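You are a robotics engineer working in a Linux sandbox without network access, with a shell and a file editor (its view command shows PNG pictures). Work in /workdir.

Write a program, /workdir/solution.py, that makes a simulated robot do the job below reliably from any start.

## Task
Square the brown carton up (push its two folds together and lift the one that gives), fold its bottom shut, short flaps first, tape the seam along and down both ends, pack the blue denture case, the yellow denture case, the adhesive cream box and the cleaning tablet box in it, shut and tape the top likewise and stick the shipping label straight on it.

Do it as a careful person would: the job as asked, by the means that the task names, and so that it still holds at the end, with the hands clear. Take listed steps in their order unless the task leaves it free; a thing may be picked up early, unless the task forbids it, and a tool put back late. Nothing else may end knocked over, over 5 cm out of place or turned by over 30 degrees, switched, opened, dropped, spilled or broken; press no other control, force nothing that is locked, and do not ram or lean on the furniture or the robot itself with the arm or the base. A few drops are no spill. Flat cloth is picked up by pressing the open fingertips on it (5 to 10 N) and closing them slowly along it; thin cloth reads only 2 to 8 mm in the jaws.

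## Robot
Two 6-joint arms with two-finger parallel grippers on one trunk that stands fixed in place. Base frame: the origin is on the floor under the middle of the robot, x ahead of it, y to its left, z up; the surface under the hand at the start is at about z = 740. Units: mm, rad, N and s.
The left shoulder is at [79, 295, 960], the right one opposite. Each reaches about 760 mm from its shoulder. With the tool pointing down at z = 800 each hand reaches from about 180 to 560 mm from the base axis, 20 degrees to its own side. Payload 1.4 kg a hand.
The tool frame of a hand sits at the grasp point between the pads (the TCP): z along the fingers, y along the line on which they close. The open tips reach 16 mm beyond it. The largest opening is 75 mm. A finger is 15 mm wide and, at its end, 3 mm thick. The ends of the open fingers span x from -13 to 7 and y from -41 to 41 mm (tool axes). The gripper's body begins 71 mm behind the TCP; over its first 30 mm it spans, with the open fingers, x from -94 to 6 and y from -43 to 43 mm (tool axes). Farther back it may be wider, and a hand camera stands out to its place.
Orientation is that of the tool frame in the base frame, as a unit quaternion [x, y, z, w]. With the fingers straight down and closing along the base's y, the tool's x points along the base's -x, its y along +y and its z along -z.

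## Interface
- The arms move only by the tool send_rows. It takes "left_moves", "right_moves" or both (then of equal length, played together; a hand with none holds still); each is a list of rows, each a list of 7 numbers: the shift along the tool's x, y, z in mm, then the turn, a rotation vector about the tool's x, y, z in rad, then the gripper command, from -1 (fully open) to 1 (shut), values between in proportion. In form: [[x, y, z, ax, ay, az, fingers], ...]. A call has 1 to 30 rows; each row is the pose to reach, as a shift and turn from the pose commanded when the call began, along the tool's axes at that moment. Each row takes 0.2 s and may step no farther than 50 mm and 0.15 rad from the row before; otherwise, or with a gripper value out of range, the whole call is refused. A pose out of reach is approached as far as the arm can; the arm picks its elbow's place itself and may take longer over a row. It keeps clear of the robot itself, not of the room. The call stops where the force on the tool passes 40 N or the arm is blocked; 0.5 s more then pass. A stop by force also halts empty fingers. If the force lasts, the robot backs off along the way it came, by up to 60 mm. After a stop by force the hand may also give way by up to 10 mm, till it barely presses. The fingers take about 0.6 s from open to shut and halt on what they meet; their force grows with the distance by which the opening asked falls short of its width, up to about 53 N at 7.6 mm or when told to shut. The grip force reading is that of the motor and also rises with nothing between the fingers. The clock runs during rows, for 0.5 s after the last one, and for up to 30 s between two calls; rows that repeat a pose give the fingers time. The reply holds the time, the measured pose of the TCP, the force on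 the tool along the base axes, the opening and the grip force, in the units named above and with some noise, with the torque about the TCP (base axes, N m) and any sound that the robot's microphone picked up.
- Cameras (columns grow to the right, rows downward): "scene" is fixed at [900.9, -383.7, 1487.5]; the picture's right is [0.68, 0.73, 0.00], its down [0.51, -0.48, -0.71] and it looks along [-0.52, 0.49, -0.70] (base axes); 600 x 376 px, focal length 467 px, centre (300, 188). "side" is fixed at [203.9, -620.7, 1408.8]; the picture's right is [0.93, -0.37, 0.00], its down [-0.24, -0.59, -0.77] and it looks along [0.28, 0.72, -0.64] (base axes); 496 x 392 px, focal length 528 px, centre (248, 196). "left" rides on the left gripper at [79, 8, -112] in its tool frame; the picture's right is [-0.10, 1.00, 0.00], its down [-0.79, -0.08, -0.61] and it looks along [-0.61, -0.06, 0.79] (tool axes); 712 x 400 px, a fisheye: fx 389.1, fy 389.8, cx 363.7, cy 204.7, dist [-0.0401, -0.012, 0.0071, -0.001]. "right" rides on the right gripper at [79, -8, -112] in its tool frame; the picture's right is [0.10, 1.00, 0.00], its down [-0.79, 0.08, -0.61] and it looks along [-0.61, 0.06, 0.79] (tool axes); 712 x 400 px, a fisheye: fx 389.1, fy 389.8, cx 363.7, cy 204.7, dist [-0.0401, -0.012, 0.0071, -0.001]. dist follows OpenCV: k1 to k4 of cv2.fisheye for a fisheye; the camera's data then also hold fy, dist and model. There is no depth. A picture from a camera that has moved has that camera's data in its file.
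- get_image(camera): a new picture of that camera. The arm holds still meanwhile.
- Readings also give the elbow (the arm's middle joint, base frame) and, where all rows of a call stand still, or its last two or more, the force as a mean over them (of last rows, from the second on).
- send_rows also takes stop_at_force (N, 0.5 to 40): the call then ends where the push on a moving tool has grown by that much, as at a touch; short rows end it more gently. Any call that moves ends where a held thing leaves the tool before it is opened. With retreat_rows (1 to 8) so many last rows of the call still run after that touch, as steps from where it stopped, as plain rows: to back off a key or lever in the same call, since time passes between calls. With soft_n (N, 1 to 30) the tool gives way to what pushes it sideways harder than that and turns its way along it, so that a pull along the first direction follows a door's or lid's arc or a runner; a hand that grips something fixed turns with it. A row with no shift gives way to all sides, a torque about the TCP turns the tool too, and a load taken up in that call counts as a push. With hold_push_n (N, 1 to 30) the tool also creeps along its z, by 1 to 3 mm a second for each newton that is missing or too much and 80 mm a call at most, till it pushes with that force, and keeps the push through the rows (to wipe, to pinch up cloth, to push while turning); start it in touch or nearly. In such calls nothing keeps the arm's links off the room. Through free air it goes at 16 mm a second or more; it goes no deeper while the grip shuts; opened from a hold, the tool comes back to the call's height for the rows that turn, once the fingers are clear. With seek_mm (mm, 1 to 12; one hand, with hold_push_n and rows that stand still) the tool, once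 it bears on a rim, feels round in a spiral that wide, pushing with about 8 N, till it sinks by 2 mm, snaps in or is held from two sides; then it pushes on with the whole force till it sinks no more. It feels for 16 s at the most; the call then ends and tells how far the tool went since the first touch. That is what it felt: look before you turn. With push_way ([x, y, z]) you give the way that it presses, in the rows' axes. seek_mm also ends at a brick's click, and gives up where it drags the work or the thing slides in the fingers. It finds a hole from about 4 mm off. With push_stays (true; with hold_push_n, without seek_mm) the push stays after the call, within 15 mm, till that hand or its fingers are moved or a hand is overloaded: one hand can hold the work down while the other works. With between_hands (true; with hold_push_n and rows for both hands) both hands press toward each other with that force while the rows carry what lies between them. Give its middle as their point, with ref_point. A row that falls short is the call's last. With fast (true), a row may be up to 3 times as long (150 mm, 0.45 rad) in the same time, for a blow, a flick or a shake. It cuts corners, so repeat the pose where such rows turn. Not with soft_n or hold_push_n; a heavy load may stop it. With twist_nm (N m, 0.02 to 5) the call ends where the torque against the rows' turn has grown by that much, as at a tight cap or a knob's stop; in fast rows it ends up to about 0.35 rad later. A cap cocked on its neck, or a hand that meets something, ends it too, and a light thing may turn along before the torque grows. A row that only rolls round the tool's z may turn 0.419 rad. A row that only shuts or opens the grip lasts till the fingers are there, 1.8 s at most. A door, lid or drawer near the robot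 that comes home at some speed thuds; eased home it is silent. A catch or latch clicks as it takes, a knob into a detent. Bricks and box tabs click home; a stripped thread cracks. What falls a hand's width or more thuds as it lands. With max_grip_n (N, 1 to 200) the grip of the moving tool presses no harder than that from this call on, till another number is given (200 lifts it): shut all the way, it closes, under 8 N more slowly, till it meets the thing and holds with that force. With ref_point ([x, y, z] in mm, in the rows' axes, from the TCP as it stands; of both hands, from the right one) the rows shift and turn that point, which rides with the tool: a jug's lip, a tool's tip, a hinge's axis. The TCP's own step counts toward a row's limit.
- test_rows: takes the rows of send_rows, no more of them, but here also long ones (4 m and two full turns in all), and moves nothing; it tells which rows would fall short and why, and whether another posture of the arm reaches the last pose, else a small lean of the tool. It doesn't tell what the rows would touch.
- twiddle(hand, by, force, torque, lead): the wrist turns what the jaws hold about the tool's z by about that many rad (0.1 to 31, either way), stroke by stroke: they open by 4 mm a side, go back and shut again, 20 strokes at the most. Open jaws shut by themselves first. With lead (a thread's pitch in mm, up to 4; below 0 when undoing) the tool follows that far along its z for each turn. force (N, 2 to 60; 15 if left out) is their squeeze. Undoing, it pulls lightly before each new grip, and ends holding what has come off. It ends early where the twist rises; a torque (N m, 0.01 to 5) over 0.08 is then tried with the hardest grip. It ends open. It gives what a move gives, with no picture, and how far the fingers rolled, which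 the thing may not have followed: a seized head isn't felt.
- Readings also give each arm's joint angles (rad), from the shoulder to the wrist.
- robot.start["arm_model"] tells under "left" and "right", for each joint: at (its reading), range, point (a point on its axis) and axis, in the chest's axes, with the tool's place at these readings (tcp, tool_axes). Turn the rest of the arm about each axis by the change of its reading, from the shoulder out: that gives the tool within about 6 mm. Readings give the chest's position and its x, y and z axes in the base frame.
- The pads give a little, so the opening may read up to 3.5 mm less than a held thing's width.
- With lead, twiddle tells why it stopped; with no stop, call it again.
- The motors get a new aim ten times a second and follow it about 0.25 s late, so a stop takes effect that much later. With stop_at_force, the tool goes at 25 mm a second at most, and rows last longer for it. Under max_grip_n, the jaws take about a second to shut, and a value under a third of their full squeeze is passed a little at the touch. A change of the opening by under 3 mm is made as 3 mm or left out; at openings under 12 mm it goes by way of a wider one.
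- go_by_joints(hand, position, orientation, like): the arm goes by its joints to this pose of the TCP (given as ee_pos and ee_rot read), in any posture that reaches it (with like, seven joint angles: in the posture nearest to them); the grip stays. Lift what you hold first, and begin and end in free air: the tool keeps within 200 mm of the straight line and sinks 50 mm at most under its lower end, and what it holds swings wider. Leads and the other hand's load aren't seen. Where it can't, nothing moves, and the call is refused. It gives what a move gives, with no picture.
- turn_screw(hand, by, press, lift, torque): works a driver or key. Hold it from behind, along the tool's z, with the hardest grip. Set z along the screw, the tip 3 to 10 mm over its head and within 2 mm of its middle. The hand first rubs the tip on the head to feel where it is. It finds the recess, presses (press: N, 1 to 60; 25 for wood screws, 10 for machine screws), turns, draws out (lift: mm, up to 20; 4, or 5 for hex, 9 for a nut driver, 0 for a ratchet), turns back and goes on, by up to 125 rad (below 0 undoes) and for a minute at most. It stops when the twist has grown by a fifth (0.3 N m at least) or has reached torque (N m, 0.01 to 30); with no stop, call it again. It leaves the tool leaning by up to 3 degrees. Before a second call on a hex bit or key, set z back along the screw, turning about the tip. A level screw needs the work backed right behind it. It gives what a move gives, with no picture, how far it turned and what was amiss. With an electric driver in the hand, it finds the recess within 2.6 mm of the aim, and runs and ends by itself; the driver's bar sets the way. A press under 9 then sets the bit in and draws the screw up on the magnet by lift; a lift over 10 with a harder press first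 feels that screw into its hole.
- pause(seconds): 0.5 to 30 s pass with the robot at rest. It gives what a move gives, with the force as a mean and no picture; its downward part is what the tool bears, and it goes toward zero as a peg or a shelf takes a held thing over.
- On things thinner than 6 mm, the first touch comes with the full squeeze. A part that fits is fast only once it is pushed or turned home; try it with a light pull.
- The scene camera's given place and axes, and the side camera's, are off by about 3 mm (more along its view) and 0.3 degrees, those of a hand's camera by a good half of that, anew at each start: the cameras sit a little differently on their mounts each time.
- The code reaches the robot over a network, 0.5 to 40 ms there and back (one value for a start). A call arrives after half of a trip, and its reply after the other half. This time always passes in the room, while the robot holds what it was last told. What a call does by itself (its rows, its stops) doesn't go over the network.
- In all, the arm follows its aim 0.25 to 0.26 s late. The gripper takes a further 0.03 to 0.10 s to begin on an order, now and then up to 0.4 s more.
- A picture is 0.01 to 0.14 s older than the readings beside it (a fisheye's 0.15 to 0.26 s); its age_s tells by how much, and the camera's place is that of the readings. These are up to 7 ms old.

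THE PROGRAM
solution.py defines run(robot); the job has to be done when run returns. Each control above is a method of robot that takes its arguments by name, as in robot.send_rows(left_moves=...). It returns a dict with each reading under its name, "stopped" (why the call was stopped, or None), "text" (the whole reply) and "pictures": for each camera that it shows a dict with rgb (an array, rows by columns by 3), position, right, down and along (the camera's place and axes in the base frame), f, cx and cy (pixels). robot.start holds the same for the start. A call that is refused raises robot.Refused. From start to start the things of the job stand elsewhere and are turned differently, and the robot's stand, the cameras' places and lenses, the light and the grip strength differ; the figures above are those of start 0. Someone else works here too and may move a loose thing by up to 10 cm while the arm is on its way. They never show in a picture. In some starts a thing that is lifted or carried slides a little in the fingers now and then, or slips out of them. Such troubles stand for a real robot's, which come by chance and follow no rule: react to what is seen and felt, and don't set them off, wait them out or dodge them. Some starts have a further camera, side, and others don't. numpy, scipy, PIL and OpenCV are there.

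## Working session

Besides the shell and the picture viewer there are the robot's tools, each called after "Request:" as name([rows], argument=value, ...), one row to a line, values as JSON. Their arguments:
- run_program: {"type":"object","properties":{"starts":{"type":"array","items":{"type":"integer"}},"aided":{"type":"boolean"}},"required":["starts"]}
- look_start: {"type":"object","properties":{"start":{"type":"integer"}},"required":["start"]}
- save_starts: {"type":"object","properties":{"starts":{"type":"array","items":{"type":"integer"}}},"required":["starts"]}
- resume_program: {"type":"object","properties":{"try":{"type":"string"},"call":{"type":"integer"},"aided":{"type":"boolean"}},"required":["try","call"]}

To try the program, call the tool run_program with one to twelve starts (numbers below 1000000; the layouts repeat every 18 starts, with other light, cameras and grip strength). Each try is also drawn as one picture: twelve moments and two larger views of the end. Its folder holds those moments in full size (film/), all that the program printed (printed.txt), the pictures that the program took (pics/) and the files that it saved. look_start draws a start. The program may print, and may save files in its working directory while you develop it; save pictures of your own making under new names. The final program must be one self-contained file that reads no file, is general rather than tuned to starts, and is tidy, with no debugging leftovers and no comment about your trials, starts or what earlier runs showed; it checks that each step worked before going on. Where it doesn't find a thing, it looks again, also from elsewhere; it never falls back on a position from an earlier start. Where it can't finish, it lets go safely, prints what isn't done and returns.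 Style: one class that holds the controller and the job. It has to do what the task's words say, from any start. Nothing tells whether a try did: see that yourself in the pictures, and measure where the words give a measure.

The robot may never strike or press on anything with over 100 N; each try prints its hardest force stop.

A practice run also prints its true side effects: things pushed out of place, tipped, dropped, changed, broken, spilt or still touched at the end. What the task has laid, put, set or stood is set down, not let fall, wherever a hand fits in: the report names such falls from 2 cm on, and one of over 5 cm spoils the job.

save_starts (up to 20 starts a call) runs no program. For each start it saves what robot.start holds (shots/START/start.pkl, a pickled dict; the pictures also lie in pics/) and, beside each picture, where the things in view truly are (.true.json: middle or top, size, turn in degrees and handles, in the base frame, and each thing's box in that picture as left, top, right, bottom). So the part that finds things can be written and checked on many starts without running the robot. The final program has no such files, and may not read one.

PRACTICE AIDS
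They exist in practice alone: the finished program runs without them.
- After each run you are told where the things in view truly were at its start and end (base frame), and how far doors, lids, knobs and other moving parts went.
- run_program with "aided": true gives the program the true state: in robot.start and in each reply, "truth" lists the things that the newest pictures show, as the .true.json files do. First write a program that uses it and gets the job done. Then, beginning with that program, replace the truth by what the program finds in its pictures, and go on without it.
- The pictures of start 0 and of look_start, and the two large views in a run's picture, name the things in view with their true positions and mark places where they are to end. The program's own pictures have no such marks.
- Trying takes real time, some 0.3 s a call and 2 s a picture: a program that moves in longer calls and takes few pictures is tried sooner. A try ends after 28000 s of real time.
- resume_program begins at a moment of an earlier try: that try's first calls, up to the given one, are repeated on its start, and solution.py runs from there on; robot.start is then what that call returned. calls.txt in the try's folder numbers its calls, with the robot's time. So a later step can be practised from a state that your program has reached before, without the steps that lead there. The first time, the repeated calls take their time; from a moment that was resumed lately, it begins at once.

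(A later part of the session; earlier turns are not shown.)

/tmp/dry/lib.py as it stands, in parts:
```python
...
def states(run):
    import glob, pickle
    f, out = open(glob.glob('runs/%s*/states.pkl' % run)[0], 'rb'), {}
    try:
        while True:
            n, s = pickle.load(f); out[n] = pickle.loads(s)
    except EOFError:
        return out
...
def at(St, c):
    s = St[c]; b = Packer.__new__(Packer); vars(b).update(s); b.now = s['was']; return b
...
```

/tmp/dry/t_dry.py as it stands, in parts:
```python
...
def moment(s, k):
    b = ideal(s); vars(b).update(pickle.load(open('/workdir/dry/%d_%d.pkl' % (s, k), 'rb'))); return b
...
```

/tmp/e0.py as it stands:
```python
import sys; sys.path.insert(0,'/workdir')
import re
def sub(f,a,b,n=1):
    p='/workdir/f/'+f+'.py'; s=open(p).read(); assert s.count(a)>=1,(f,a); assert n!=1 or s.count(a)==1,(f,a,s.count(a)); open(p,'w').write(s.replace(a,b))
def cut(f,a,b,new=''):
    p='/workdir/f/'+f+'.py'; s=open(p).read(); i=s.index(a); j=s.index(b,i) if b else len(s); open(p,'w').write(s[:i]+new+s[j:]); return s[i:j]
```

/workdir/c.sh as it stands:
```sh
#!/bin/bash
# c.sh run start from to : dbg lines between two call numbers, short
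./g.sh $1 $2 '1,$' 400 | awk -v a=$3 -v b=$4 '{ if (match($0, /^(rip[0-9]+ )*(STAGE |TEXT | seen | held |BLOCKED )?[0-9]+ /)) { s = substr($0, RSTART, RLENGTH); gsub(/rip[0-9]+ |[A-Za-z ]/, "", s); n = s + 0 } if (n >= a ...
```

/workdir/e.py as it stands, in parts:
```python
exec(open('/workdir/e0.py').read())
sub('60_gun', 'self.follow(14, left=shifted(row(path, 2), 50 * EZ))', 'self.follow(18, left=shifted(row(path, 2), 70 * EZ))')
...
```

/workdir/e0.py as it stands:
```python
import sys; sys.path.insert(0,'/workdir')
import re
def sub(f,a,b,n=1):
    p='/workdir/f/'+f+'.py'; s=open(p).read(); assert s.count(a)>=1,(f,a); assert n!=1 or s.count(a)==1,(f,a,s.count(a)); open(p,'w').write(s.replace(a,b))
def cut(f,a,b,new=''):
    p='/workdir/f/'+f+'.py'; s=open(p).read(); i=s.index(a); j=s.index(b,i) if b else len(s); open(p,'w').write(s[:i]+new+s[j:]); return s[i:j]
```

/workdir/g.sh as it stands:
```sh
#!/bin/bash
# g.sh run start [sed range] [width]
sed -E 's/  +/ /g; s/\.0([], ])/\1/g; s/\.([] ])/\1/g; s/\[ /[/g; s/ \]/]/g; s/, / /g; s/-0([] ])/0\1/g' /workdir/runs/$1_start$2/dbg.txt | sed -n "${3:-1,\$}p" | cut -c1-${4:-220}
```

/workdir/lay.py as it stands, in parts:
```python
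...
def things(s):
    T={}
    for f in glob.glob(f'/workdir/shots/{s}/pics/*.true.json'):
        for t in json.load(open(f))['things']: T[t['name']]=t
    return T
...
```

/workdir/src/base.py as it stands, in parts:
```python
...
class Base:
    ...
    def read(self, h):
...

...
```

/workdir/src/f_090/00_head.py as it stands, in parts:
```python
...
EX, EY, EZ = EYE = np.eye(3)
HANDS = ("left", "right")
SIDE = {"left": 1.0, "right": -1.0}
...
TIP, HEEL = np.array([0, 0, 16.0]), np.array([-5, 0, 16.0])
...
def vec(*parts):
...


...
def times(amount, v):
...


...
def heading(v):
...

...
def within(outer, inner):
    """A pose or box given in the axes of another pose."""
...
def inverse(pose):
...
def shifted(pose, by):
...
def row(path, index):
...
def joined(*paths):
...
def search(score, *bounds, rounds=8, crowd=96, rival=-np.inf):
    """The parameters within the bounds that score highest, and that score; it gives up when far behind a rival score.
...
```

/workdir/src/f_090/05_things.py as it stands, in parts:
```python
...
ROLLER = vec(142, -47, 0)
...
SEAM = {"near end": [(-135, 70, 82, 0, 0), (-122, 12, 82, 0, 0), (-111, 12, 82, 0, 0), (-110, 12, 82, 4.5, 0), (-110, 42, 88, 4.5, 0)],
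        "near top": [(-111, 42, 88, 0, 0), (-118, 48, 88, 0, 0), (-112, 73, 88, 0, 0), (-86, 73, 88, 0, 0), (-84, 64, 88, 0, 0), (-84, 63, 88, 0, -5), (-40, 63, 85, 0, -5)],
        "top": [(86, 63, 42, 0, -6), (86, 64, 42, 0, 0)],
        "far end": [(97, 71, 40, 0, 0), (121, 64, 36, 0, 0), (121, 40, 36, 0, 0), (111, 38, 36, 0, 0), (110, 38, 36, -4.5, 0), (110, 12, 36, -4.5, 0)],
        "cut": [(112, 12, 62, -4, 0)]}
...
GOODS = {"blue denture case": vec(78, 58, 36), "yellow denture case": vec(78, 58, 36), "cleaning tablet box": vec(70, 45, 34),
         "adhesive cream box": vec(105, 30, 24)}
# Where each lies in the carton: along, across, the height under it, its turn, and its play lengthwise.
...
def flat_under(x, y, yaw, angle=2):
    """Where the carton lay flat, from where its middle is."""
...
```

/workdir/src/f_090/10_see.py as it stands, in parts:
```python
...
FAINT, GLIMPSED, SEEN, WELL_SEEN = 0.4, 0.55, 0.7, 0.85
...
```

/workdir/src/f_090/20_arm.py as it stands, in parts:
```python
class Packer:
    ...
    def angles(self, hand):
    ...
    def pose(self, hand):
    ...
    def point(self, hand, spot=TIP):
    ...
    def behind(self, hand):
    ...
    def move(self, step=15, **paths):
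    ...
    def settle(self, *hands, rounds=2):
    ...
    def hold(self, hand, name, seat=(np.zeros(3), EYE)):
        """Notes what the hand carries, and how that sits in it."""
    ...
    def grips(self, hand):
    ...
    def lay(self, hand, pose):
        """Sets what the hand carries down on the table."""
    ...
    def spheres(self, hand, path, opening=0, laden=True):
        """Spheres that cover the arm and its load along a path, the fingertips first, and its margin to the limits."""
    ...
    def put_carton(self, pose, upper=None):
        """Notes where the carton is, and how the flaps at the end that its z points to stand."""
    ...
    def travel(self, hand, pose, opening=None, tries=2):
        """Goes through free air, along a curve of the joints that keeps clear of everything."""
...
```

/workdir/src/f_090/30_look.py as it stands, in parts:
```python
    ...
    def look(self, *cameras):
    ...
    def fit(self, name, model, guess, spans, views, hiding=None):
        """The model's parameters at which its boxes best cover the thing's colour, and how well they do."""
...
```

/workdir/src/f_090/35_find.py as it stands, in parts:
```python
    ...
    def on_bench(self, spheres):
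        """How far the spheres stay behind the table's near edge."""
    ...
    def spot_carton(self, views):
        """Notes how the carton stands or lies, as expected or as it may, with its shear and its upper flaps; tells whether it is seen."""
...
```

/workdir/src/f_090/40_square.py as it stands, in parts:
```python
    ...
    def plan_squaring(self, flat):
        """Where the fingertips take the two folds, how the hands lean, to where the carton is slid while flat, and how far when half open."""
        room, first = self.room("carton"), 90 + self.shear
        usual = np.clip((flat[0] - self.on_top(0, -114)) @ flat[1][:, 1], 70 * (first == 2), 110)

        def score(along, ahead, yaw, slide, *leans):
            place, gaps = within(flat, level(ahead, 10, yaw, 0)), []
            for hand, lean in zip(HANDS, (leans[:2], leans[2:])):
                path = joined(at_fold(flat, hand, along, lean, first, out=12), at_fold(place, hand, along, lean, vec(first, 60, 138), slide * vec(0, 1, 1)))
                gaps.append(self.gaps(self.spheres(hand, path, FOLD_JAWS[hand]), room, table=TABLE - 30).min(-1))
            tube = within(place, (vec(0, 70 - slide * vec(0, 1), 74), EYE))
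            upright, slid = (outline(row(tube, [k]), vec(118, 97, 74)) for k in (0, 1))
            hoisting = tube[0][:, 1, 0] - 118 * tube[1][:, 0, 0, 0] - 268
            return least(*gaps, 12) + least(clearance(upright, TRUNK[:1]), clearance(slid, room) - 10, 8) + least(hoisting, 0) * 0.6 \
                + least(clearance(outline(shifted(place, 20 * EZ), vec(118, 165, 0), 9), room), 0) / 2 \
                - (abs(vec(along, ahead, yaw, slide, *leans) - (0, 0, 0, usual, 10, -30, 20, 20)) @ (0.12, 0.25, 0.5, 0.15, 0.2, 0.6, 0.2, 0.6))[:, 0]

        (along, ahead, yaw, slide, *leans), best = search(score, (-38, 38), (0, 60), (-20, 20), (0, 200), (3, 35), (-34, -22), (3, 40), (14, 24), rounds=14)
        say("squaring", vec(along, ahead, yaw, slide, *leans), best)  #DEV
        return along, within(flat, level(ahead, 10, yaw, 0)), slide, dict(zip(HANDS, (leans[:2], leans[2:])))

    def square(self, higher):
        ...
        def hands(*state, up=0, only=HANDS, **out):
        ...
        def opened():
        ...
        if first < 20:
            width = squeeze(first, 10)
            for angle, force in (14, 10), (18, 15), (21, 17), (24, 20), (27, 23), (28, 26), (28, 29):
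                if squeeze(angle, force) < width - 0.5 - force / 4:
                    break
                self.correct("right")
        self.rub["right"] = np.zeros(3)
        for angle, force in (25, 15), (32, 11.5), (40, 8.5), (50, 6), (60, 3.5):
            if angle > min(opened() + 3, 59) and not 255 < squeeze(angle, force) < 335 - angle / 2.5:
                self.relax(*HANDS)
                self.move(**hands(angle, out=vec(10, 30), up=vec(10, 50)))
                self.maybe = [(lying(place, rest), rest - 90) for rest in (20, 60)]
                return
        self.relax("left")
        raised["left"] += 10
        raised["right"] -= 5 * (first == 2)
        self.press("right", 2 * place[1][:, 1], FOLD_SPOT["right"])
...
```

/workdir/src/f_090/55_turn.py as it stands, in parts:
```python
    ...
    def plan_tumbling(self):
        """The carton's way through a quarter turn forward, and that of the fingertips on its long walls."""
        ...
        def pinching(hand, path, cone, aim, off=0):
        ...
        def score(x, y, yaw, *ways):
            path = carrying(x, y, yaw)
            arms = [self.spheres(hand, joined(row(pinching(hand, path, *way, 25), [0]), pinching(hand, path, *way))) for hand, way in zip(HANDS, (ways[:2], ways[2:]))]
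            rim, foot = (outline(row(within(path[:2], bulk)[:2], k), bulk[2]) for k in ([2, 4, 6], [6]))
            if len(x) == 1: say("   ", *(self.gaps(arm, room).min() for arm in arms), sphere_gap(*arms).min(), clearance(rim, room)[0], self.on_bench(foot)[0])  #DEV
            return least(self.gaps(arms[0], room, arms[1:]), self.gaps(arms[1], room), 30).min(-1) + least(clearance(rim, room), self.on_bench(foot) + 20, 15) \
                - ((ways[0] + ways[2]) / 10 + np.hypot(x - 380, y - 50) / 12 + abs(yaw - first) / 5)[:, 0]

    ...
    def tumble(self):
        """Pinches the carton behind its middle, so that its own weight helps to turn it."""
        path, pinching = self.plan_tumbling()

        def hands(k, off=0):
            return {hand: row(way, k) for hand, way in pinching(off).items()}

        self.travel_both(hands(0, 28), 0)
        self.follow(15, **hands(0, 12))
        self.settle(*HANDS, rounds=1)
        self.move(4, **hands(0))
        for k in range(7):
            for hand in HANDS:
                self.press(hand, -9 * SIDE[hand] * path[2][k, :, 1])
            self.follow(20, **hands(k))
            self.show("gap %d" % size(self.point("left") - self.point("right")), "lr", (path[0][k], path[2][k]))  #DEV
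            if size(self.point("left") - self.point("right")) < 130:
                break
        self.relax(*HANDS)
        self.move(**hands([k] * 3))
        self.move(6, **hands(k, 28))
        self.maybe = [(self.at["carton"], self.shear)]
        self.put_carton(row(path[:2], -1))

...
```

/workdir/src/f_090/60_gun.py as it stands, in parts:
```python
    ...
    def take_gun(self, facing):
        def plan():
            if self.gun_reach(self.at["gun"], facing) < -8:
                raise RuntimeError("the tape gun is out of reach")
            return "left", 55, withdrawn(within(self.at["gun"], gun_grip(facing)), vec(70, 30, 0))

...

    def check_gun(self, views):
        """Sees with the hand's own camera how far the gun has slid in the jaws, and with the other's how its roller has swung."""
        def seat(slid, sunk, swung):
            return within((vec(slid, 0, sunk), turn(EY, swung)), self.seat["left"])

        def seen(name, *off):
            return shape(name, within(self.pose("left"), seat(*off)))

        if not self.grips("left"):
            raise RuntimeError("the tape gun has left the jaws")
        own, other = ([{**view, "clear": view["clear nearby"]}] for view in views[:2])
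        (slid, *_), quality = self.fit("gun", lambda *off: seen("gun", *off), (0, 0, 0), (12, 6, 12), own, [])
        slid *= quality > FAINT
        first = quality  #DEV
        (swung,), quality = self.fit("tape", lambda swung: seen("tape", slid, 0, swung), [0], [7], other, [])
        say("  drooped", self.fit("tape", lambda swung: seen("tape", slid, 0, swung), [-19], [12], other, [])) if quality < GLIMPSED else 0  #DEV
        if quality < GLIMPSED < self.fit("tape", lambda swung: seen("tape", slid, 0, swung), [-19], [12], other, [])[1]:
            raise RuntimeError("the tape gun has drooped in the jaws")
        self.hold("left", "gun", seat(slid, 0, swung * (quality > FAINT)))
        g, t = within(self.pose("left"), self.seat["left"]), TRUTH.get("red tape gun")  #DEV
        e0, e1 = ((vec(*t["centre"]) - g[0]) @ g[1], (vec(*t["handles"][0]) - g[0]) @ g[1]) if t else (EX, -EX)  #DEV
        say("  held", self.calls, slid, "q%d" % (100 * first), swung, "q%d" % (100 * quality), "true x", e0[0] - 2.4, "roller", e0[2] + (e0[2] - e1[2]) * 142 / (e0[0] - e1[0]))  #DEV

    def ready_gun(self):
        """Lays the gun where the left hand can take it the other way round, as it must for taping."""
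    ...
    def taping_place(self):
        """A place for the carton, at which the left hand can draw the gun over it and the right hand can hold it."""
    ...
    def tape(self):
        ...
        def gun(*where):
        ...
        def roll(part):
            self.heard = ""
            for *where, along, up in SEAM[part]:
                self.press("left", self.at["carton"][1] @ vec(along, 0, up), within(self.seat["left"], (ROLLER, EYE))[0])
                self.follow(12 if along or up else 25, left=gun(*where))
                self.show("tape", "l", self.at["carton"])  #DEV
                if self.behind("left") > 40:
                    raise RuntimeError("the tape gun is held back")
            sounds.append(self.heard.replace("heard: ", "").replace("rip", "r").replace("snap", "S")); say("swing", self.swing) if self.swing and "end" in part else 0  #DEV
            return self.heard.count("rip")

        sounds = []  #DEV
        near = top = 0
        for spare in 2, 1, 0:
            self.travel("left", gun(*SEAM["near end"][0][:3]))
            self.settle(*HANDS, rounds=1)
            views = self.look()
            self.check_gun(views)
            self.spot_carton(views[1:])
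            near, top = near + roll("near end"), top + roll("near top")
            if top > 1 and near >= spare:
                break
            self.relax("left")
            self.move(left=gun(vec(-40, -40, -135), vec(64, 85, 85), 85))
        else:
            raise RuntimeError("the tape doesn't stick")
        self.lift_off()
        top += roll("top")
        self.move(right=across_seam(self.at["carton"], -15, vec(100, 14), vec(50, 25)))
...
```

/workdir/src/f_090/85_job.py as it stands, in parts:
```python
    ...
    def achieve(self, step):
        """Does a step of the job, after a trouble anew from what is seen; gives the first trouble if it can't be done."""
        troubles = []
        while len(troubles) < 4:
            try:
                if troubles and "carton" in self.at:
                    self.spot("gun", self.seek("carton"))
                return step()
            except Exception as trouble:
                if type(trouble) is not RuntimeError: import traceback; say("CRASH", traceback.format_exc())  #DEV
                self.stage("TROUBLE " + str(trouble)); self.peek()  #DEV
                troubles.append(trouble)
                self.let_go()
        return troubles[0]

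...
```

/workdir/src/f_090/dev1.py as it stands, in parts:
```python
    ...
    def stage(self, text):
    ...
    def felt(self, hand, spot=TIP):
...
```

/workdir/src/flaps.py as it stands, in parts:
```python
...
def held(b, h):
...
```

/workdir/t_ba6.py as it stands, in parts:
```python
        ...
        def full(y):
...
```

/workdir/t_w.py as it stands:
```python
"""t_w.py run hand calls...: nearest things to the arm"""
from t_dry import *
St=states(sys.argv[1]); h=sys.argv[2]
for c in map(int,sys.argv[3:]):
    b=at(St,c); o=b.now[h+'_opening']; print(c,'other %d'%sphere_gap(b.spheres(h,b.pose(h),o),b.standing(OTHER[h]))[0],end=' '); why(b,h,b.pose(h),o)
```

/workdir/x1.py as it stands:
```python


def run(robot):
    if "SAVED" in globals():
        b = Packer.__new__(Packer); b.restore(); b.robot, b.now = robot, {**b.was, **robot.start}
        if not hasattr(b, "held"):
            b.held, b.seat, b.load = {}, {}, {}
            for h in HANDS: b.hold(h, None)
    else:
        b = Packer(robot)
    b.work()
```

```bash
cd /workdir; cat > e1.py <<'E'
exec(open('/workdir/e0.py').read())
sub('55_turn','''arms = [self.spheres(hand, joined(row(pinching(hand, path, *way, 25), [0]), pinching(hand, path, *way))) for hand, way in zip(HANDS, (ways[:2], ways[2:]))]''',
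'''arms = [self.spheres(hand, joined(row(pinching(hand, path, *way, 25 - 11 * share), [0, 6]), pinching(hand, path, *way)))
                    for hand, way in zip(HANDS, (ways[:2], ways[2:]))]''')
sub('55_turn','''self.move(6, **hands(k, 28))''','''self.move(6, **{hand: shifted(pose, times(vec(0, 25), EZ)) for hand, pose in hands(k, 14).items()})''')
cut('60_gun','''    def check_gun''','''        def seat(slid''','''    def check_gun(self, views):
        """Sees with the hand's own camera how far the gun has slid in the jaws, and with the other's how its roller has swung.
        Tells whether it sits well enough for taping."""
''')
cut('60_gun','''        (swung,), quality = self.fit("tape", lambda swung: seen("tape", slid, 0, swung), [0], [7], other, [])''','''        g, t = within(self.pose("left")''','''        fits = (self.fit("tape", lambda swung: seen("tape", slid, 0, swung), [guess], [span], other, []) for guess, span in ((0, 7), (-19, 12)))
        swung = next((found[0] for found, quality in fits if quality > GLIMPSED), 0)
        if abs(swung) < 6:
            self.hold("left", "gun", seat(slid, 0, swung))
''')
sub('60_gun','''swung, "q%d" % (100 * quality), "true x"''','''swung, "true x"''')
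sub('60_gun','''(e0[0] - e1[0]))  #DEV
''','''(e0[0] - e1[0]))  #DEV
        return abs(swung) < 6
''')
cut('60_gun','''        sounds = []  #DEV''','''            near, top = near +''','''        def bring():
            for _ in range(4):
                self.travel("left", gun(*SEAM["near end"][0][:3]))
                self.settle(*HANDS, rounds=1)
                views = self.look()
                if self.check_gun(views):
                    return self.spot_carton(views[1:])
                self.stage("REGRIP")  #DEV
                self.lay("left", self.at["gun"])
                self.take_gun(1)
            raise RuntimeError("the tape gun droops in the jaws")

        sounds = []  #DEV
        near = top = 0
        for spare in 2, 1, 0:
            bring()
''')
sub('60_gun','''if self.behind("left") > 40:
                    raise RuntimeError("the tape gun is held back")''','''if self.behind("left") > 40 or not self.grips("left"):
                    raise RuntimeError("the tape gun doesn't go along the seam")''')
sub('60_gun','''facing) < -8:''','''facing) < -18:''')
sub('85_job','''            try:
                if troubles and''','''            try:
                if any(self.held.values()):
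                    raise RuntimeError("a hand isn't free")
                if troubles and''')
E
python3 e1.py; cat lib.py | head -40; cat r.sh; ./r.sh 0 11; cat > t_a.py <<'E'
from t_dry import *
for s in map(int,sys.argv[1:]):
  for drop in ((),('adhesive cream box',)):
    b=moment(s,5); print(s,drop)
    for n in drop: b.things[n]=[]
    b.put_carton(b.taping_place(),np.full(4,90))
    for k in range(2):
        path,_=b.plan_tumbling(); b.put_carton(row(path[:2],-1))
E
python3 t_a.py 12 3 15 17
```

```text
"""Loads the dev build for offline tests."""
import sys, subprocess, json
import fake
import solution as S
from solution import *
S.DBG = sys.stdout
def packer(s=5):
    return Packer(fake.Fake(s))
def views(run):
    import glob, pickle
    f, out = open(glob.glob('runs/%s/views.pkl' % run)[0], 'rb'), []
    try:
        while True:
            v = pickle.load(f); v['rgb'] = cv2.imdecode(v.pop('png'), 1); v['clear'] = cv2.imdecode(v['clear'], 0)
            v['planes'] = cv2.split(sharpened(v['rgb'])); out.append(v)
            v['T'] = {t['name'].replace('brown carton ', ''): t for t in v.pop('truth') or []}
    except EOFError:
        return out
def draw(v, boxes=(), scale=1):
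    im = cv2.resize((v['rgb'] * (0.55 + 0.45 * v['clear'][..., None]) + (1 - v['clear'][..., None]) * vec(0, 0, 50)).astype(np.uint8), None, fx=scale, fy=scale, interpolation=cv2.INTER_CUBIC)
    for box in boxes:
        C = within(box[:2], (CORNERS * box[2], EYE))[0]
        for i in range(8):
            for k in (1, 2, 4):
                if not i & k: cv2.polylines(im, [(((to_pixels(v, np.linspace(C[i], C[i | k], 9)) + .5) * scale - .5).clip(-3000, 3000) * 8).astype(np.int32)], False, (0, 255, 0), 1, cv2.LINE_AA, 3)
    return im
def states(run):
    import glob, pickle
    f, out = open(glob.glob('runs/%s*/states.pkl' % run)[0], 'rb'), {}
    try:
        while True:
            n, s = pickle.load(f); out[n] = pickle.loads(s)
    except EOFError:
        return out
def truth(s):
    import glob
    T = {}
    for f in glob.glob('shots/%d/pics/*.true.json' % s):
        t = json.load(open(f))
        for x in (t if isinstance(t, list) else t['things']): T[x['name'].replace('brown carton ', '')] = x
#!/bin/bash
# r.sh first last [run call] : dev build of the job's steps first..last-1
cd /workdir; ./m.sh x1.py $3 $4; echo "FIRST, LAST = $1, $2" >> solution.py
12 ()
station [373.  223.2  30.6   2.9] 8.4
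    [19.4  9.7  9.3 35. ]Traceback (most recent call last):
  File "/workdir/t_a.py", line 8, in <module>
    path,_=b.plan_tumbling(); b.put_carton(row(path[:2],-1))
           ~~~~~~~~~~~~~~~^^
  File "/workdir/solution.py", line 1674, in plan_tumbling
    way, best = search(score, (310, 500), (-80, 240), (-20, 45), *[(43, 60), (85, 200)] * 2, crowd=64, rounds=14)
                ~~~~~~^^^^^^^^^^^^^^^^^^^^^^^^^^^^^^^^^^^^^^^^^^^^^^^^^^^^^^^^^^^^^^^^^^^^^^^^^^^^^^^^^^^^^^^^^^^
  File "/workdir/solution.py", line 253, in search
    scores, bests = score(*tried.T[..., None]), []
                    ~~~~~^^^^^^^^^^^^^^^^^^^^^
  File "/workdir/solution.py", line 1667, in score
    arms = [self.spheres(hand, joined(row(pinching(hand, path, *way, 25 - 11 * share), [0, 6]), pinching(hand, path, *way)))
                                          ~~~~~~~~^^^^^^^^^^^^^^^^^^^^^^^^^^^^^^^^^^^
  File "/workdir/solution.py", line 1662, in pinching
    point = within((path[0], path[2] @ turn(EY, 90 * share)), (spot + SIDE[hand] * (73.5 + off) * EY, EYE))[0]
                                                                      ~~~~~~~~~~~~~~~~~~~~~~~~~~^~~~
ValueError: operands could not be broadcast together with shapes (7,) (3,) 
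```

```bash
cd /workdir; python3 - <<'E'
exec(open('/workdir/e0.py').read())
sub('55_turn','spot + SIDE[hand] * (73.5 + off) * EY','spot + times(SIDE[hand] * (73.5 + off), EY)')
E
./r.sh 0 11; python3 t_a.py 12 3 15 17; ./c.sh 090 120 195 260 150 | grep -vE "hoist|pair" | head -40;  ./c.sh 090 120 365 385 150
```

```text
12 ()
station [373.  223.2  30.6   2.9] 8.4
    [19.4  9.7  9.3 35. ]
pinch 30.6 [379.5 230.4  27.3  47.5 151.3  48.4  92.1] -10.1
    0.1 0.5 143.5 21.8 -4.4
pinch 27.3 [360.1 225.   23.6  52.3 151.3  50.3  99.9] -0.7
    11.4 11.1 143.2 15.1 -6.2
12 ('adhesive cream box',)
station [373.5 198.9  26.    4. ] 29.5
    [22.2 20.4 20.3 35. ]
pinch 26.0 [407.1 202.1  22.9  44.1 146.7  43.4  95.6] -2.1
    5.1 5.5 143.9 16.8 -4.7
pinch 22.9 [415.5 140.   21.7  45.6 155.7  49.2 101. ] -6.1
    11.9 13.2 143.5 0.0 -20.3
3 ()
station [358.5  84.3  28.1   0.6] 49.7
    [24.1 34.8 23.6 35. ]
pinch 28.1 [381.8  62.6  24.6  59.  155.5  47.1 107.3] 32.6
pinch 24.6 [348.1  57.8  15.3  59.7 154.7  48.  114.4] 26.8
3 ('adhesive cream box',)
station [380.2  41.2  24.2   0. ] 68.7
    [35. 35. 35. 35.]
pinch 24.2 [379.9  49.7  24.1  53.7 156.3  50.5 107.4] 34.5
pinch 24.1 [380.2  49.3  22.5  59.3 156.3  46.3 113.1] 34.1
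15 ()
station [357.   19.9  21.4   4.8] 54.0
    [29.8 35.  29.7 35. ]
pinch 21.4 [383.3  52.   21.4  53.5 155.4  43.3 111.6] 35.0
pinch 21.4 [343.  -28.9   9.   59.7 154.2  46.6 117.7] 21.3
15 ('adhesive cream box',)
station [349.9   8.3  26.8   3.4] 63.6
    [35.  35.  34.9 35. ]
pinch 26.8 [399.   47.3  23.1  57.9 151.5  43.8 105.9] 32.5
pinch 23.1 [325.6  -8.8  22.5  60.  155.   46.3 113.1] 27.6
17 ()
station [ 386.8 -120.    21.8    0. ] 50.1
    [35.  34.8 31.9 35. ]
pinch 21.8 [417.7  -9.1  16.5  46.9 156.2  49.3 107.9] 28.5
pinch 16.5 [381.2  51.5  12.1  54.5 146.3  60.  123.7] -7.1
    5.4 25.1 142.6 0.0 -19.8
17 ('adhesive cream box',)
station [ 386.8 -120.    21.8    0. ] 50.1
    [35.  34.8 31.9 35. ]
pinch 21.8 [417.7  -9.1  16.5  46.9 156.2  49.3 107.9] 28.5
pinch 16.5 [381.2  51.5  12.1  54.5 146.3  60.  123.7] -7.1
    5.4 25.1 142.6 0.0 -19.8
200 gripped bbf=-7 Fbf=2 lw=86 [387 271 901] -68 |l [320 250 943] e [0 0 0] 0 F [0 0 0]
MOVED 201 adhesive cream box [0 -16 0] 3 [286 401]
203 set bbf=-7 Fbf=1 [357 199 901] -155 |l [334 265 943] e [0 -2 0] 1 F [0 1 -1]
 seen 213 carton q86 [358 200 859] 25 err [0 -1 0] [0 0 1] shear 0.7 +1 flaps [0 1 0 -7] [3 1 0 -2]
STAGE 213 340s the long flaps don't stay out
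219 spread bbf=-40 Fbf=-40 lw=88 [357 203 901] -154 |l [3 96 75] e [1 2 0] 1 F [0 1 2] |r [8 -91 75] e [-1 5 -2] 1 F [-1 -1 2]
 seen 228 carton q87 [357 198 859] 26 err [1 -2 0] [0 0 1] shear -1 +1 flaps [0 -15 0 -15] [2 0 1 0]
247 short 121 bbf=-14 Fbf=-15 lbf=128 lw=88 rbf=130 [359 197 901] -156 |l [59 -6 23] e [5 -6 0] 2 F [2 0 -1] |r [-54 0 17] e [-1 0 -6] 1 F [-1 -1 -3]
 seen 255 carton q81 [358 196 859] 24 err [-1 -1 0] [0 0 -2] shear -1.3 +0 flaps [77 -15 78 -15] [-4 2 1 3]
STAGE 255 419s long flaps
station [344.2 209.5 24.9 1.3] 6.7
 [3.1 16.9 3 35]
long [73.9 -70 -41.2 0.2 5] 10.5
second [0 15.7 -20.7 -5.9 -4.3 2.5] 13.5
260 gripped bbf=-12 Fbf=-15 lbf=76 lw=88 rbf=78 [359 201 901] -158 |r [-55 -80 94] e [0 0 -1] 0 F [-1 0 0]
365 tape bbf=85 [360 203 901] -158 |l [-114 -1 48] e [4 -1 0] 1 F [-1 -1 1]
367 tape bbf=85 [360 203 901] -158 |l [-112 -2 75] e [0 -2 2] 1 F [0 1 1]
369 tape bbf=85 [360 203 901] -158 |l [-85 -1 74] e [1 -1 1] 0 F [-1 2 4]
370 tape bbf=85 [360 203 901] -158 |l [-82 -1 67] e [2 -1 3] 1 F [0 0 1]
r 371 tape [360 203 901] -158 |l [-86 1 60] e [-2 1 -3] 1 F [-1 -1 -4]
r 376 tape bbf=88 [386 204 901] -157 |l [-75 3 43] e [-35 3 -20] 8 F [8 4 0]
BLOCKED 378 34.0
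378 tape bbf=88 [425 212 901] -157 |l [49 1 81] e [84 1 21] 17 F [1 -1 -3]
```

```bash
cd /workdir; python3 - <<'E'
exec(open('/workdir/e0.py').read())
sub('55_turn','np.hypot(x - 380, y - 50) / 12','np.hypot(x - 380, y - place[1]) / 12')
sub('55_turn','(310, 500), (-80, 240)','(310, 500), (-140, 260)')
sub('55_turn','self.on_bench(foot) + 20','self.on_bench(foot) + 35')
E
./r.sh 0 11; cat > t_a.py <<'E'
from t_dry import *
for s in map(int,sys.argv[1:]):
    b=moment(s,5); print('L',s,end=' ')
    b.put_carton(b.taping_place(),np.full(4,90))
    for k in range(2):
        path,_=b.plan_tumbling(); b.put_carton(row(path[:2],-1))
E
(python3 t_a.py 0 1 2 3 4 5 6 7 8 > o1.txt &  python3 t_a.py 9 10 11 12 13 14 15 16 17 > o2.txt; wait); cat o1.txt o2.txt | grep -v "^    \[" | tr '\n' ' ' | sed 's/L /\nL /g; s/  */ /g'; echo; python3 - <<'E'
from t_dry import *
St=states('090_start120')
for c in range(369,381):
    b=at(St,c); T={t['name'].replace('brown carton ',''):t for t in b.now.get('truth') or []}; C=b.at['carton']; sp=within(b.seat['left'],(ROLLER,EYE))[0]
    f=lambda p:((p-C[0])@C[1]).round()
    print(c,'roller',f(b.point('left',sp)),'goal',f(within(b.goal['left'],(sp,EYE))[0]),'F',(b.felt('left',sp)@C[1]).round(),'rub',(b.rub['left']@C[1]).round(),'R',f(b.point('right',HEEL)),(b.felt('right',HEEL)@C[1]).round(), f(vec(*T['inside']['top'])) if 'inside' in T else '', b.angles('left').round())
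E
python3 t_w.py 090_start120 left 371 373 375 | cut -c1-200
```

```text
L 0 station [422.5 49.3 18.4 4.1] 59.8 pinch 18.4 [415.5 27.6 19. 56.5 149.4 47.9 108.6] 28.3 pinch 19.0 [393.7 6.4 12.8 59.9 150.3 47.8 109.5] 20.4 
L 1 station [414.1 25.3 18.8 4.4] 62.3 pinch 18.8 [407.9 10.3 17.5 58.9 147.8 48.3 111.4] 28.0 pinch 17.5 [389.9 -5. 17.1 58.4 155.9 51.5 117.4] 32.4 
L 2 station [354.9 33. 27.8 0.1] 59.1 pinch 27.8 [389.5 39.9 24. 55.9 152.1 50.1 107.2] 32.7 pinch 24.0 [341.8 -15. 23.2 58.8 156.1 48.2 118.5] 28.6 
L 3 station [358.5 84.3 28.1 0.6] 49.7 pinch 28.1 [381.4 65.2 24.3 59.2 154.5 47.4 108.5] 31.8 pinch 24.3 [349.3 53. 15.9 60. 155.2 48.1 113.8] 28.0 
L 4 station [439.1 21. 16. 9.9] 50.9 pinch 16.0 [428.8 21.6 5.3 43. 118.4 51.8 110.6] 13.8 14.5 49.8 143.5 47.4 -19.9 pinch 5.3 [403.2 15.4 0.3 44.8 124.3 58.8 131. ] 31.6 
L 5 station [364.3 32. 25.9 0. ] 68.2 pinch 25.9 [380.5 33.9 22.5 57.6 151.5 49.6 108.1] 33.4 pinch 22.5 [364. 7.9 22.6 59.6 156.2 47.5 113.1] 31.7 
L 6 station [356.8 70.6 28.3 0. ] 58.2 pinch 28.3 [384.7 70. 24.2 59. 153.6 45.7 107.2] 32.2 pinch 24.2 [358.2 65.7 23.1 58.1 157.7 47.3 116.6] 32.3 
L 7 station [ 426.7 -106.6 20. 7. ] 41.1 pinch 20.0 [431.6 -64.2 15.9 44.9 155.6 55.1 105.1] 28.6 pinch 15.9 [394.7 -64. 2.8 47.4 109.7 43.1 133.1] 10.2 8.1 22.8 143.7 66.6 -19.4 
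L 8 station [387.9 40.3 23. 0. ] 68.9 pinch 23.0 [379.8 39.8 22.8 54.4 155.2 45.3 107.9] 34.9 pinch 22.8 [379.4 40.8 22.7 59.5 157.8 46.7 113.9] 34.3 
L 9 station [433.2 -60.5 16.2 10.8] 48.4 pinch 16.2 [414.5 -55.5 1.7 48.3 106.8 43.4 128.9] 10.6 10.6 17.6 143.6 48.4 -19.9 pinch 1.7 [394.4 -55.1 1.6 43. 122.6 51.3 129.6] 34.3 
L 10 station [401.6 3.8 16.9 5.6] 60.3 pinch 16.9 [397.1 0.9 17.2 57.7 150.8 47.3 109.7] 32.9 pinch 17.2 [404.4 -31.8 17.3 57.7 156.2 50.2 112.1] 30.8 
L 11 station [417.4 65.6 20.3 0.7] 60.6 pinch 20.3 [415.3 36.6 20.7 56.7 150. 48.5 105.3] 30.6 pinch 20.7 [396.5 32.8 20.8 60. 154.8 50.8 110. ] 32.5 
L 12 station [373. 223.2 30.6 2.9] 8.4 pinch 30.6 [358.9 227.3 30.3 52.4 154.4 48.4 92.7] 7.5 4.5 4.5 143.3 17.3 -19.6 pinch 30.3 [382.2 221.1 28.5 52.5 159.9 48.7 93.5] -5.2 -3.4 -3.1 143.3 9.2 12.2 
L 13 station [419.1 45.8 19.8 1.1] 59.5 pinch 19.8 [418.7 29.3 20.7 57.3 149.5 48.8 105.6] 29.7 pinch 20.7 [400.8 20.7 20.6 58.4 156.1 50.2 109.7] 32.2 
L 14 station [398.2 -12.8 19.3 5.7] 59.8 pinch 19.3 [392.5 -13.7 19.4 55.4 155.9 49.7 108.1] 33.4 pinch 19.4 [405.3 -42.2 18.6 58. 156.1 49.2 111.3] 31.0 
L 15 station [357. 19.9 21.4 4.8] 54.0 pinch 21.4 [382.4 19.7 20.6 57.7 153.1 44.4 108.5] 34.4 pinch 20.6 [342.2 -32.9 10. 60. 155.1 46.9 114. ] 24.8 
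L 16 station [373.1 16.6 23.8 0. ] 67.7 pinch 23.8 [380.2 15.8 18.9 58.4 150.4 48.7 113.6] 33.2 pinch 18.9 [366. -35.9 12.1 59.8 153.7 46.7 118.3] 24.9 
L 17 station [ 386.8 -120. 21.8 0. ] 50.1 pinch 21.8 [ 382.9 -120.6 18. 50.2 156.3 59.3 108.7] 33.0 pinch 18.0 [ 378.8 -140. 14.4 59.8 156.6 57.8 116.6] 30.9 
369 roller [-85.  -1.  74.] goal [-86.  -0.  73.] F [-1.  2.  4.] rub [0. 0. 0.] R [27. 17. 51.] [  1.  -1. -12.] [14. -9. 42.] [ -7. -54. 147.  -4.  12.   6.]
370 roller [-82.  -1.  67.] goal [-84.  -0.  64.] F [-0.  0.  1.] rub [0. 0. 0.] R [27. 17. 51.] [  1.  -1. -12.] [14. -9. 42.] [ -8. -54. 149.  -8.  12.   7.]
371 roller [-86.   1.  60.] goal [-84.  -0.  63.] F [-1. -1. -4.] rub [0. 0. 0.] R [27. 17. 51.] [  1.  -1. -12.] [14. -9. 42.] [ -8. -54. 150.  -6.  12.   7.]
372 roller [-97.   3.  53.] goal [-75.   0.  63.] F [ 1. -0. -4.] rub [-0. -1.  0.] R [27. 17. 51.] [  1.  -1. -12.] [14. -9. 42.] [ -9. -51. 150.  -8.  10.  10.]
373 roller [-100.    6.   45.] goal [-66.   0.  63.] F [ 3.  2. -1.] rub [ 1. -1.  0.] R [27. 17. 51.] [  1.  -1. -12.] [14. -9. 42.] [-10. -48. 150.  -8.  10.  11.]
374 roller [-99.   7.  42.] goal [-58.   0.  63.] F [ 5.  2. -1.] rub [ 3. -2.  0.] R [27. 17. 51.] [  1.  -1. -12.] [14. -9. 42.] [-10. -45. 150. -10.  10.  12.]
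375 roller [-86.   6.  42.] goal [-49.   0.  63.] F [ 6.  1. -0.] rub [ 4. -3.  0.] R [39. 12. 51.] [ -1.  -0. -12.] [ 27. -15.  42.] [-11. -42. 149. -12.  10.  11.]
376 roller [-75.   3.  43.] goal [-40.  -0.  63.] F [ 8.  4. -0.] rub [ 6. -4.  0.] R [50.  7. 52.] [ -2.  -0. -11.] [ 37. -20.  42.] [-12. -40. 148. -15.  10.  11.]
377 roller [12. -2. 71.] goal [-40.  -0.  63.] F [ 1.  1. -1.] rub [ 8. -2.  0.] R [ 48. -84. 101.] [-0. -1.  1.] [ 76. -30.  42.] [-13. -40. 147. -23.  14.   3.]
378 roller [49.  1. 81.] goal [-35.   0.  61.] F [ 1. -1. -3.] rub [ 8. -2.  0.] R [ 48. -85. 101.] [-0. -0.  0.] [ 76. -30.  42.] [-15. -36. 146. -29.  15.   3.]
379 roller [-18.  -1.  63.] goal [-25.   1.  57.] F [-0.  1. -0.] rub [0. 0. 0.] R [ 48. -85. 101.] [-0. -0.  0.] [ 76. -30.  42.] [-15. -30. 144. -28.   8.  17.]
380 roller [-17.   0.  63.] goal [-15.   2.  54.] F [ 0.  0. -4.] rub [0. 0. 0.] R [ 48. -85. 101.] [-0. -0.  0.] [ 75. -29.  42.] [-17. -24. 141. -33.   7.  23.]
371 other 61 left carton -4.5 box 4 row 0 sph 56; margin 9.6 [ -8. -54. 150.  -6.  12.   7.]; trunk 24.3 box 2 row 0 sph 64; lever 58.3 box 0 row 0 sph 63; wall 63.5 box 0 row 0 sph 63;
373 other 47 left carton -12.7 box 0 row 0 sph 58; margin 8.3 [-10. -48. 150.  -8.  10.  11.]; trunk 24.3 box 2 row 0 sph 64; wall 77.9 box 0 row 0 sph 63; lever 84.5 box 0 row 0 sph 63;
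375 other 31 left carton -18.9 box 0 row 0 sph 56; margin 7.6 [-11. -42. 149. -12.  10.  11.]; trunk 26.8 box 2 row 0 sph 64; wall 91.1 box 0 row 0 sph 63; lever 106.4 box 0 row 0 sph 63;
```

```bash
cd /workdir; cat > t_b.py <<'E'
from lib import *
import glob
for d in sorted(glob.glob('runs/%s*'%sys.argv[1])):
    St=states(d[5:]); print(d[9:],end=': '); cs=sorted(St)
    for c in cs[1:-1]:
        s,n=St[c],St[c+1]
        if s['held']['left']!='gun': continue
        p0,p1=(x['push']['left'][0]@x['at']['carton'][1] for x in (s,n))
        if (p0[0]>4)!=(p1[0]>4) or (p0[0]<-4.2)!=(p1[0]<-4.2):
            b=at(St,c); T={t['name'].replace('brown carton ',''):t for t in b.now.get('truth') or []}; C=b.at['carton']; sp=within(b.seat['left'],(ROLLER,EYE))[0]
            f=lambda p:((p-C[0])@C[1]).round().astype(int)
            tr='%d,%d'%tuple(f(vec(*T['inside']['top']))[:2]) if 'inside' in T else '?'
            print(('(%s→'%tr if abs(p1[0])>4.2 else '%s r%+d)'%(tr,f(b.point('left',sp))[0]+110*np.sign(p0[0]))),end='')
    print()
E
python3 t_b.py 090 & python3 t_b.py 089 > o1.txt; wait; cat o1.txt
```

```text
start100: (1,2→1,1 r+0)(3,2→3,2 r+2)(?→? r-2)(?→? r-4)
start102: (?→10,-6 r+8)(?→7,-2 r+6)(5,0→1,3 r+1)
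start103: (2,-1→2,-1 r+2)(1,2→1,2 r+0)(?→? r+3)(?→? r+4)(?→? r-51)
start105: (-1,-4→-1,-4 r+5)(-3,-3→-3,-2 r+0)(?→? r+2)(?→? r-1)
start107: (-1,0→-1,0 r+0)(1,3→1,3 r-3)(0,2→-1,1 r+0)(0,1→0,1 r-3)
start120: (?→14,-9 r+9)(-1,-22→-2,-21 r-4)(-1,0→3,1 r-1)(-1,3→-1,3 r-1)
start90: (?→? r+1)(1,4→1,4 r-2)(?→? r+0)(?→? r-5)
start91: (3,3→3,3 r+3)(4,3→3,3 r+0)(?→? r+2)(?→? r-51)
start92: (1,-4→1,-4 r+1)(0,-2→0,-2 r-1)(?→? r-1)(?→? r+1)
start93: 
start97: (1,3→1,3 r+0)(-1,3→-1,3 r-2)(?→? r-2)(?→? r+3)
start99: (-2,-2→-2,-2 r+0)(-2,-1→-2,-1 r+0)(?→? r+0)(?→? r-1)
start76: (1,1→1,1 r+0)(2,2→2,2 r-1)(?→? r+0)(?→? r-1)
start77: (?→? r+3)(4,4→4,4 r-1)(?→? r+0)(?→? r+3)(?→? r-1)
start78: (?→? r-1)(-2,4→-2,4 r-2)(?→? r+2)(?→? r+0)(?→? r-1)
start79: (?→? r+0)(0,5→0,5 r+0)(?→? r+2)(?→? r+0)
start80: (?→? r+60)(?→? r+73)(?→? r+69)(?→? r+2)(0,2→0,2 r-2)(?→? r+2)(?→? r+0)
start83: (-1,1→1,0 r+0)(1,0→0,1 r-2)(?→? r-1)(?→? r-3)
start84: 
start86: (?→? r+4)(?→? r+6)(0,2→0,2 r+0)(?→? r+1)(?→? r-1)
start88: (-3,-7→-3,-7 r-4)(-5,-6→-5,-6 r-4)(?→? r-1)(?→? r+0)
start89: (?→? r-2)(-3,2→-3,2 r-4)(?→? r+0)(?→? r-2)
```

```bash
cd /workdir; cat > t_a.py <<'E'
from t_dry import *
for s in map(int,sys.argv[1:]):
    b=moment(s,1); print('L',s,end=' ')
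    b.plan_squaring(flat_under(*b.at['carton'][0][:2], heading(-b.at['carton'][1][:, 2])))
E
python3 t_a.py 2 3 5 6 12 15 16 > o1.txt; python3 - <<'E'
exec(open('/workdir/e0.py').read())
sub('40_square','''        (along, ahead, yaw, slide, *leans), best = search(score, (-38, 38), (0, 60), (-20, 20), (0, 200),''','''        shifts = np.array([(0, 60), (-20, 20)]) * (first < 20)
        (along, ahead, yaw, slide, *leans), best = search(score, (-38, 20), *shifts, (0, 200),''')
sub('40_square','min(opened() + 3, 59)','min(opened() + 3, max(first, 59))')
sub('60_gun','''            near, top = near + roll("near end"), top + roll("near top")
''','''            near += roll("near end")
            felt = within(inverse(self.at["carton"]), (self.point("left", self.push["left"][1]), EYE))[0][0] - SEAM["near end"][-1][0]
            self.put_carton(within(self.at["carton"], (np.clip(felt, 0, 12) * EX, EYE)))
            top += roll("near top")
''')
E
./r.sh 0 11; python3 t_a.py 2 3 5 6 12 15 16 > o2.txt; paste -d'\n' o1.txt o2.txt; grep -h ^squaring runs/090_*/dbg.txt
```

```text
L 2 squaring [ 31.   18.8  -3.4  34.9  10.  -30.   19.2  20.1] 3.3
L 2 squaring [  0.7  18.2  -3.8  32.2   9.3 -29.9   6.   19.9] 3.9
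L 3 squaring [ 32.9   9.7   2.5 106.3   9.3 -25.8  27.3  20. ] 4.9
L 3 squaring [ 20.   13.1   0.1 106.   10.6 -29.9  14.7  19.4] 4.2
L 5 squaring [ -5.    0.   -8.6 109.8  25.  -22.   19.8  20.1] 7.2
L 5 squaring [-15.8   0.   -1.6 112.   23.1 -24.3  20.5  20.1] 8.1
L 6 squaring [  1.4  14.1   0.   96.5  14.4 -24.8  20.8  20.2] 7.0
L 6 squaring [  0.   14.6  -0.1  97.7  13.9 -23.9  20.   19.5] 6.9
L 12 squaring [ -3.3  26.7  -7.4 152.5   6.4 -29.3  34.   21. ] -24.7
L 12 squaring [ -2.   28.4  -7.1 153.8   9.7 -24.9  33.8  23.2] -24.0
L 15 squaring [ 20.   26.4  -0.  109.2   6.3 -26.4  20.1  20. ] -35.2
L 15 squaring [ 17.9  26.4  -0.  109.2   3.6 -22.   19.7  20. ] -32.9
L 16 squaring [-24.2   0.   -0.1 127.2  11.8 -22.1  19.   19.7] 4.8
L 16 squaring [-21.5   0.    0.  127.4  13.6 -22.   20.2  20.4] 5.0
squaring [ -1.1   0.   -0.2  69.3   9.8 -30.1  20.1  20.4] 19.3
squaring [ 21.1  22.3  -7.  164.    3.  -29.5  35.8  23.4] -22.3
squaring [ 12.2  34.   -1.8 132.7  12.3 -29.2  39.8  20.5] -11.1
squaring [  0.1  27.3  -2.2 127.6  12.1 -30.2  38.7  20.3] -3.8
squaring [-11.4  17.7  -2.1 126.6   7.3 -30.   35.6  20.7] -0.6
squaring [ -0.2   0.    0.   89.2  10.2 -29.7  19.7  19.9] 19.6
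squaring [ 12.1  27.1   0.1 105.8   3.1 -26.5  20.   20.2] -31.4
squaring [-10.7   0.    0.1  91.4  26.8 -23.5  19.8  19.9] 10.4
squaring [ 16.9  23.3  -7.6 166.8   3.1 -29.1  36.3  20.9] -22.8
squaring [-21.    0.   -0.1 109.8  14.3 -26.8  21.1  19.9] 13.9
squaring [-13.7   0.    0.  109.6  13.7 -28.8  19.9  20. ] 16.8
squaring [ 30.7  23.7 -10.1  61.9   9.9 -30.   17.6  20. ] 2.2
squaring [ 32.2   5.2   4.7 110.   13.5 -26.1  26.4  20. ] 5.9
squaring [ 38.   33.8   2.5  19.9   3.  -22.   20.   19.5] -132.5
squaring [ -0.3   0.   -0.  110.3  10.  -30.   20.2  20.1] 19.8
squaring [  1.2   0.   -2.3  34.3  10.  -29.1  20.2  20.2] 4.7
squaring [-21.8   0.   -0.  110.2  15.5 -26.3  19.9  20.3] 13.7
```

```bash
cd /workdir; ./c.sh 090 92 112 240 150 | grep -vE "seen|hoist b|^own" | head -40; echo; ./c.sh 090 97 165 200 150 | head -20; echo; ./c.sh 090 90 300 335 150 | head
```

```text
113 2 8 N gap 325.4 lw=2 [323 126 814] -99 t0 |l [-18 158 5] e [-2 -2 1] 1 F [0 -7 -1] |r [40 -162 10] e [1 -4 -2] 1 F [0 12 -2]
114 2 10 N gap 325.2 lw=2 [342 130 815] -104 t1 |l [9 163 5] e [-22 -2 1] 5 F [3 -11 -4] |r [39 -160 13] e [9 5 2] 2 F [-2 12 0]
115 14 10 N gap 324.5 lw=2 [342 138 822] -105 t5 |l [9 163 5] e [-22 -2 0] 5 F [3 -11 -4] |r [34 -158 39] e [4 2 -1] 1 F [-2 11 0]
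116 18 15 N gap 323.7 lw=2 [343 140 824] -105 t6 |l [9 162 5] e [-22 -3 1] 5 F [3 -15 -5] |r [33 -158 46] e [2 0 -4] 1 F [-2 16 0]
117 21 17 N gap 323.4 lw=2 [343 142 826] -105 t8 |l [9 163 6] e [-22 -2 1] 5 F [3 -17 -5] |r [33 -156 56] e [2 0 -1] 1 F [-2 19 -1]
118 24 20 N gap 322.2 lw=2 [344 144 827] -105 t9 |l [9 162 5] e [-22 -3 1] 5 F [3 -20 -5] |r [32 -154 62] e [1 -1 -2] 1 F [-2 23 -3]
TEXT 119 stopped in row 1 (left hand): the arm was blocked (hand on something outside); the commanded pose is now the measured one
121 27 23 N gap 262.2 lw=71 rtf=-1 [324 105 816] -98 t2 |l [7 146 5] e [0 0 -1] 0 F [0 1 1] |r [59 -72 141] e [0 0 0] 0 F [0 1 0]
122 60 3 N gap 261.5 lw=70 rtf=-2 [317 120 816] -105 t1 |l [15 148 5] e [-16 -17 0] 5 F [1 -1 -2] |r [34 -77 136] e [3 18 8] 4 F [0 0 0]
129 slid ltf=3 lw=71 [303 82 814] -107 t0 |l [38 107 15] e [1 1 1] 0 F [0 -2 -1] |r [30 -124 134] e [-1 7 -1] 1 F [0 1 0]
133 upright ltf=3 lw=99 [304 74 815] -106 t1 |l [37 106 12] e [-1 0 -1] 0 F [0 -2 -1] |r [30 -58 141] e [-1 5 2] 2 F [0 1 0]
137 over btf=2 Ftf=2 lw=135 [308 73 818] -105 t3 |r [27 18 98] e [-3 1 0] 1 F [1 1 -4]
STAGE 145 227s gun rest [-69.8 265.5 -42.3] 28
153 at gun btf=1 lw=91 [-129 -307 116] t0 |l [-61 -16 -14] e [-1 1 9] 0 F [0 -1 -4]
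STAGE 167 258s the carton doesn't stand on its end
hoist left -1 [52 -31.7 0.7 87.5 2.2] -12.0
hoist left 1 [48.3 -28.8 -0.5 86.9 -6.5] -16.4
hoist right -1 [52 38.3 0.3 113.4 1.8] -6.6
172 in btf=1 lw=91 t0 |r [263 100 874] e [-1 1 0] 0 F [0 0 0]
STAGE 189 296s the long flaps don't stay folded
STAGE 189 296s the short flaps don't stay folded
station [357.1 44.6 27.3 0.1] 67.7
 [35 34.7 34.7 35]
STAGE 189 296s the carton doesn't get to its place
set [357.1 44.6 27.3] right 21.8
watch left [391.1 15.9 -36.2 -1.9] 14.8
195 gripped bbf=-20 lw=83 [337 70 901] -104 |r [267 88 943] e [0 0 -1] 0 F [0 -1 1]
198 set bbf=-20 lw=84 [365 45 902] -153 t91 |r [332 110 945] e [0 1 0] 1 F [0 0 0]
STAGE 207 326s the long flaps don't stay out
pair left [-18.8 -0.1 0.3] 19.5
pair right [11.6 0 -0.7] 19.7
pair left [-18.8 -0.1 0.3] 19.5
pair right [11.6 0 -0.7] 19.7
213 spread bbf=-42 Fbf=-39 lw=83 [364 48 903] -153 t89 |l [3 94 75] e [-2 -1 -1] 1 F [0 3 3] |r [2 -89 77] e [-1 5 2] 1 F [0 -1 0]
pair left [0.1 -24.2 -103 -14.1 -2.4] 12.7
pair right [18.2 1.2 147.3 -6.9 20.7] 12.2
pair left [-3.5 -33.4 -116.6 -10.4 18.9] 10.6
pair right [18.1 5.4 149.4 -7.9 14.9] 13.2

STAGE 166 247s the carton doesn't stand on its end
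hoist left 1 [24.4 -53.7 0 101.1 -25.8] 14.6
hoist right -1 [38 47.1 0 85 -34.6] 3.9
hoist right 1 [32.6 32.7 -13.7 85.2 -27.9] -2.7
travel left -16 [15 1 27]
173 in bbf=22 Fbf=3 lw=71 rbf=-4 [441 -10 814] -85 t3 |l [386 -41 890] e [3 -4 10] 2 F [2 1 -5]
STAGE 174 268s TROUBLE a flap isn't in the jaws
GIVEWAY 176 44.2
 seen 187 carton q94 [505 -20 809] -90 err [1 -3 0] [0 0 0] shear -21.3 +0 flaps [-2 8 0 1] [2 -8 0 -1]
 seen 187 gun q95 [1.7 -4.5 0.5]
STAGE 187 285s the carton doesn't stand on its end
STAGE 187 285s the carton doesn't come square
squaring [1.2 0 -2.3 34.3 10 -29.1 20.2 20.2] 4.7
 seen 194 carton q93 [506 -20 809] -90 err [3 -3 0] [0 0 0] shear -21.3 +0 flaps [0 8 0 0] [0 -8 0 0]
own [6.2 9.1] [8.1 9.8]
raised 0.8 [1.7 0.6 0.8]

 seen 305 carton q91 [418 55 858] 20 err [1 -3 1] [0 0 0] shear -1.4 +0 flaps [88 51 87 34] [-8 1 -9 2]
STAGE 305 501s hold
309 down bbf=37 Fbf=51 lbf=87 lw=88 rbf=86 [419 55 901] -160 |r [15 23 123] e [0 0 1] 0 F [1 0 0]
312 down bbf=47 Fbf=50 Ftf=1 lbf=87 rbf=86 [410 72 901] -160 |r [14 51 113] e [-1 0 2] 0 F [0 1 -1]
315 down bbf=49 Fbf=51 lbf=86 rbf=86 [412 66 901] -160 |r [15 46 99] e [0 6 16] 2 F [0 -1 -4]
BLOCKED 316 25.6
316 down bbf=50 Fbf=51 lbf=86 rbf=86 [413 65 901] -160 |r [14 45 99] e [-1 11 24] 4 F [1 -1 -6]
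318 hold bbf=82 btf=13 Fbf=86 [-2 -72 -2] t91 |r [12 26 55] e [-3 -5 -17] 3 F [0 -1 -7]
 seen 324 carton q93 [417 51 857] 20 err [0 -5 2] [-1 0 0] shear -0.1 -1 flaps [89 86 89 83] [-1 6 1 6]
STAGE 324 517s take gun
```

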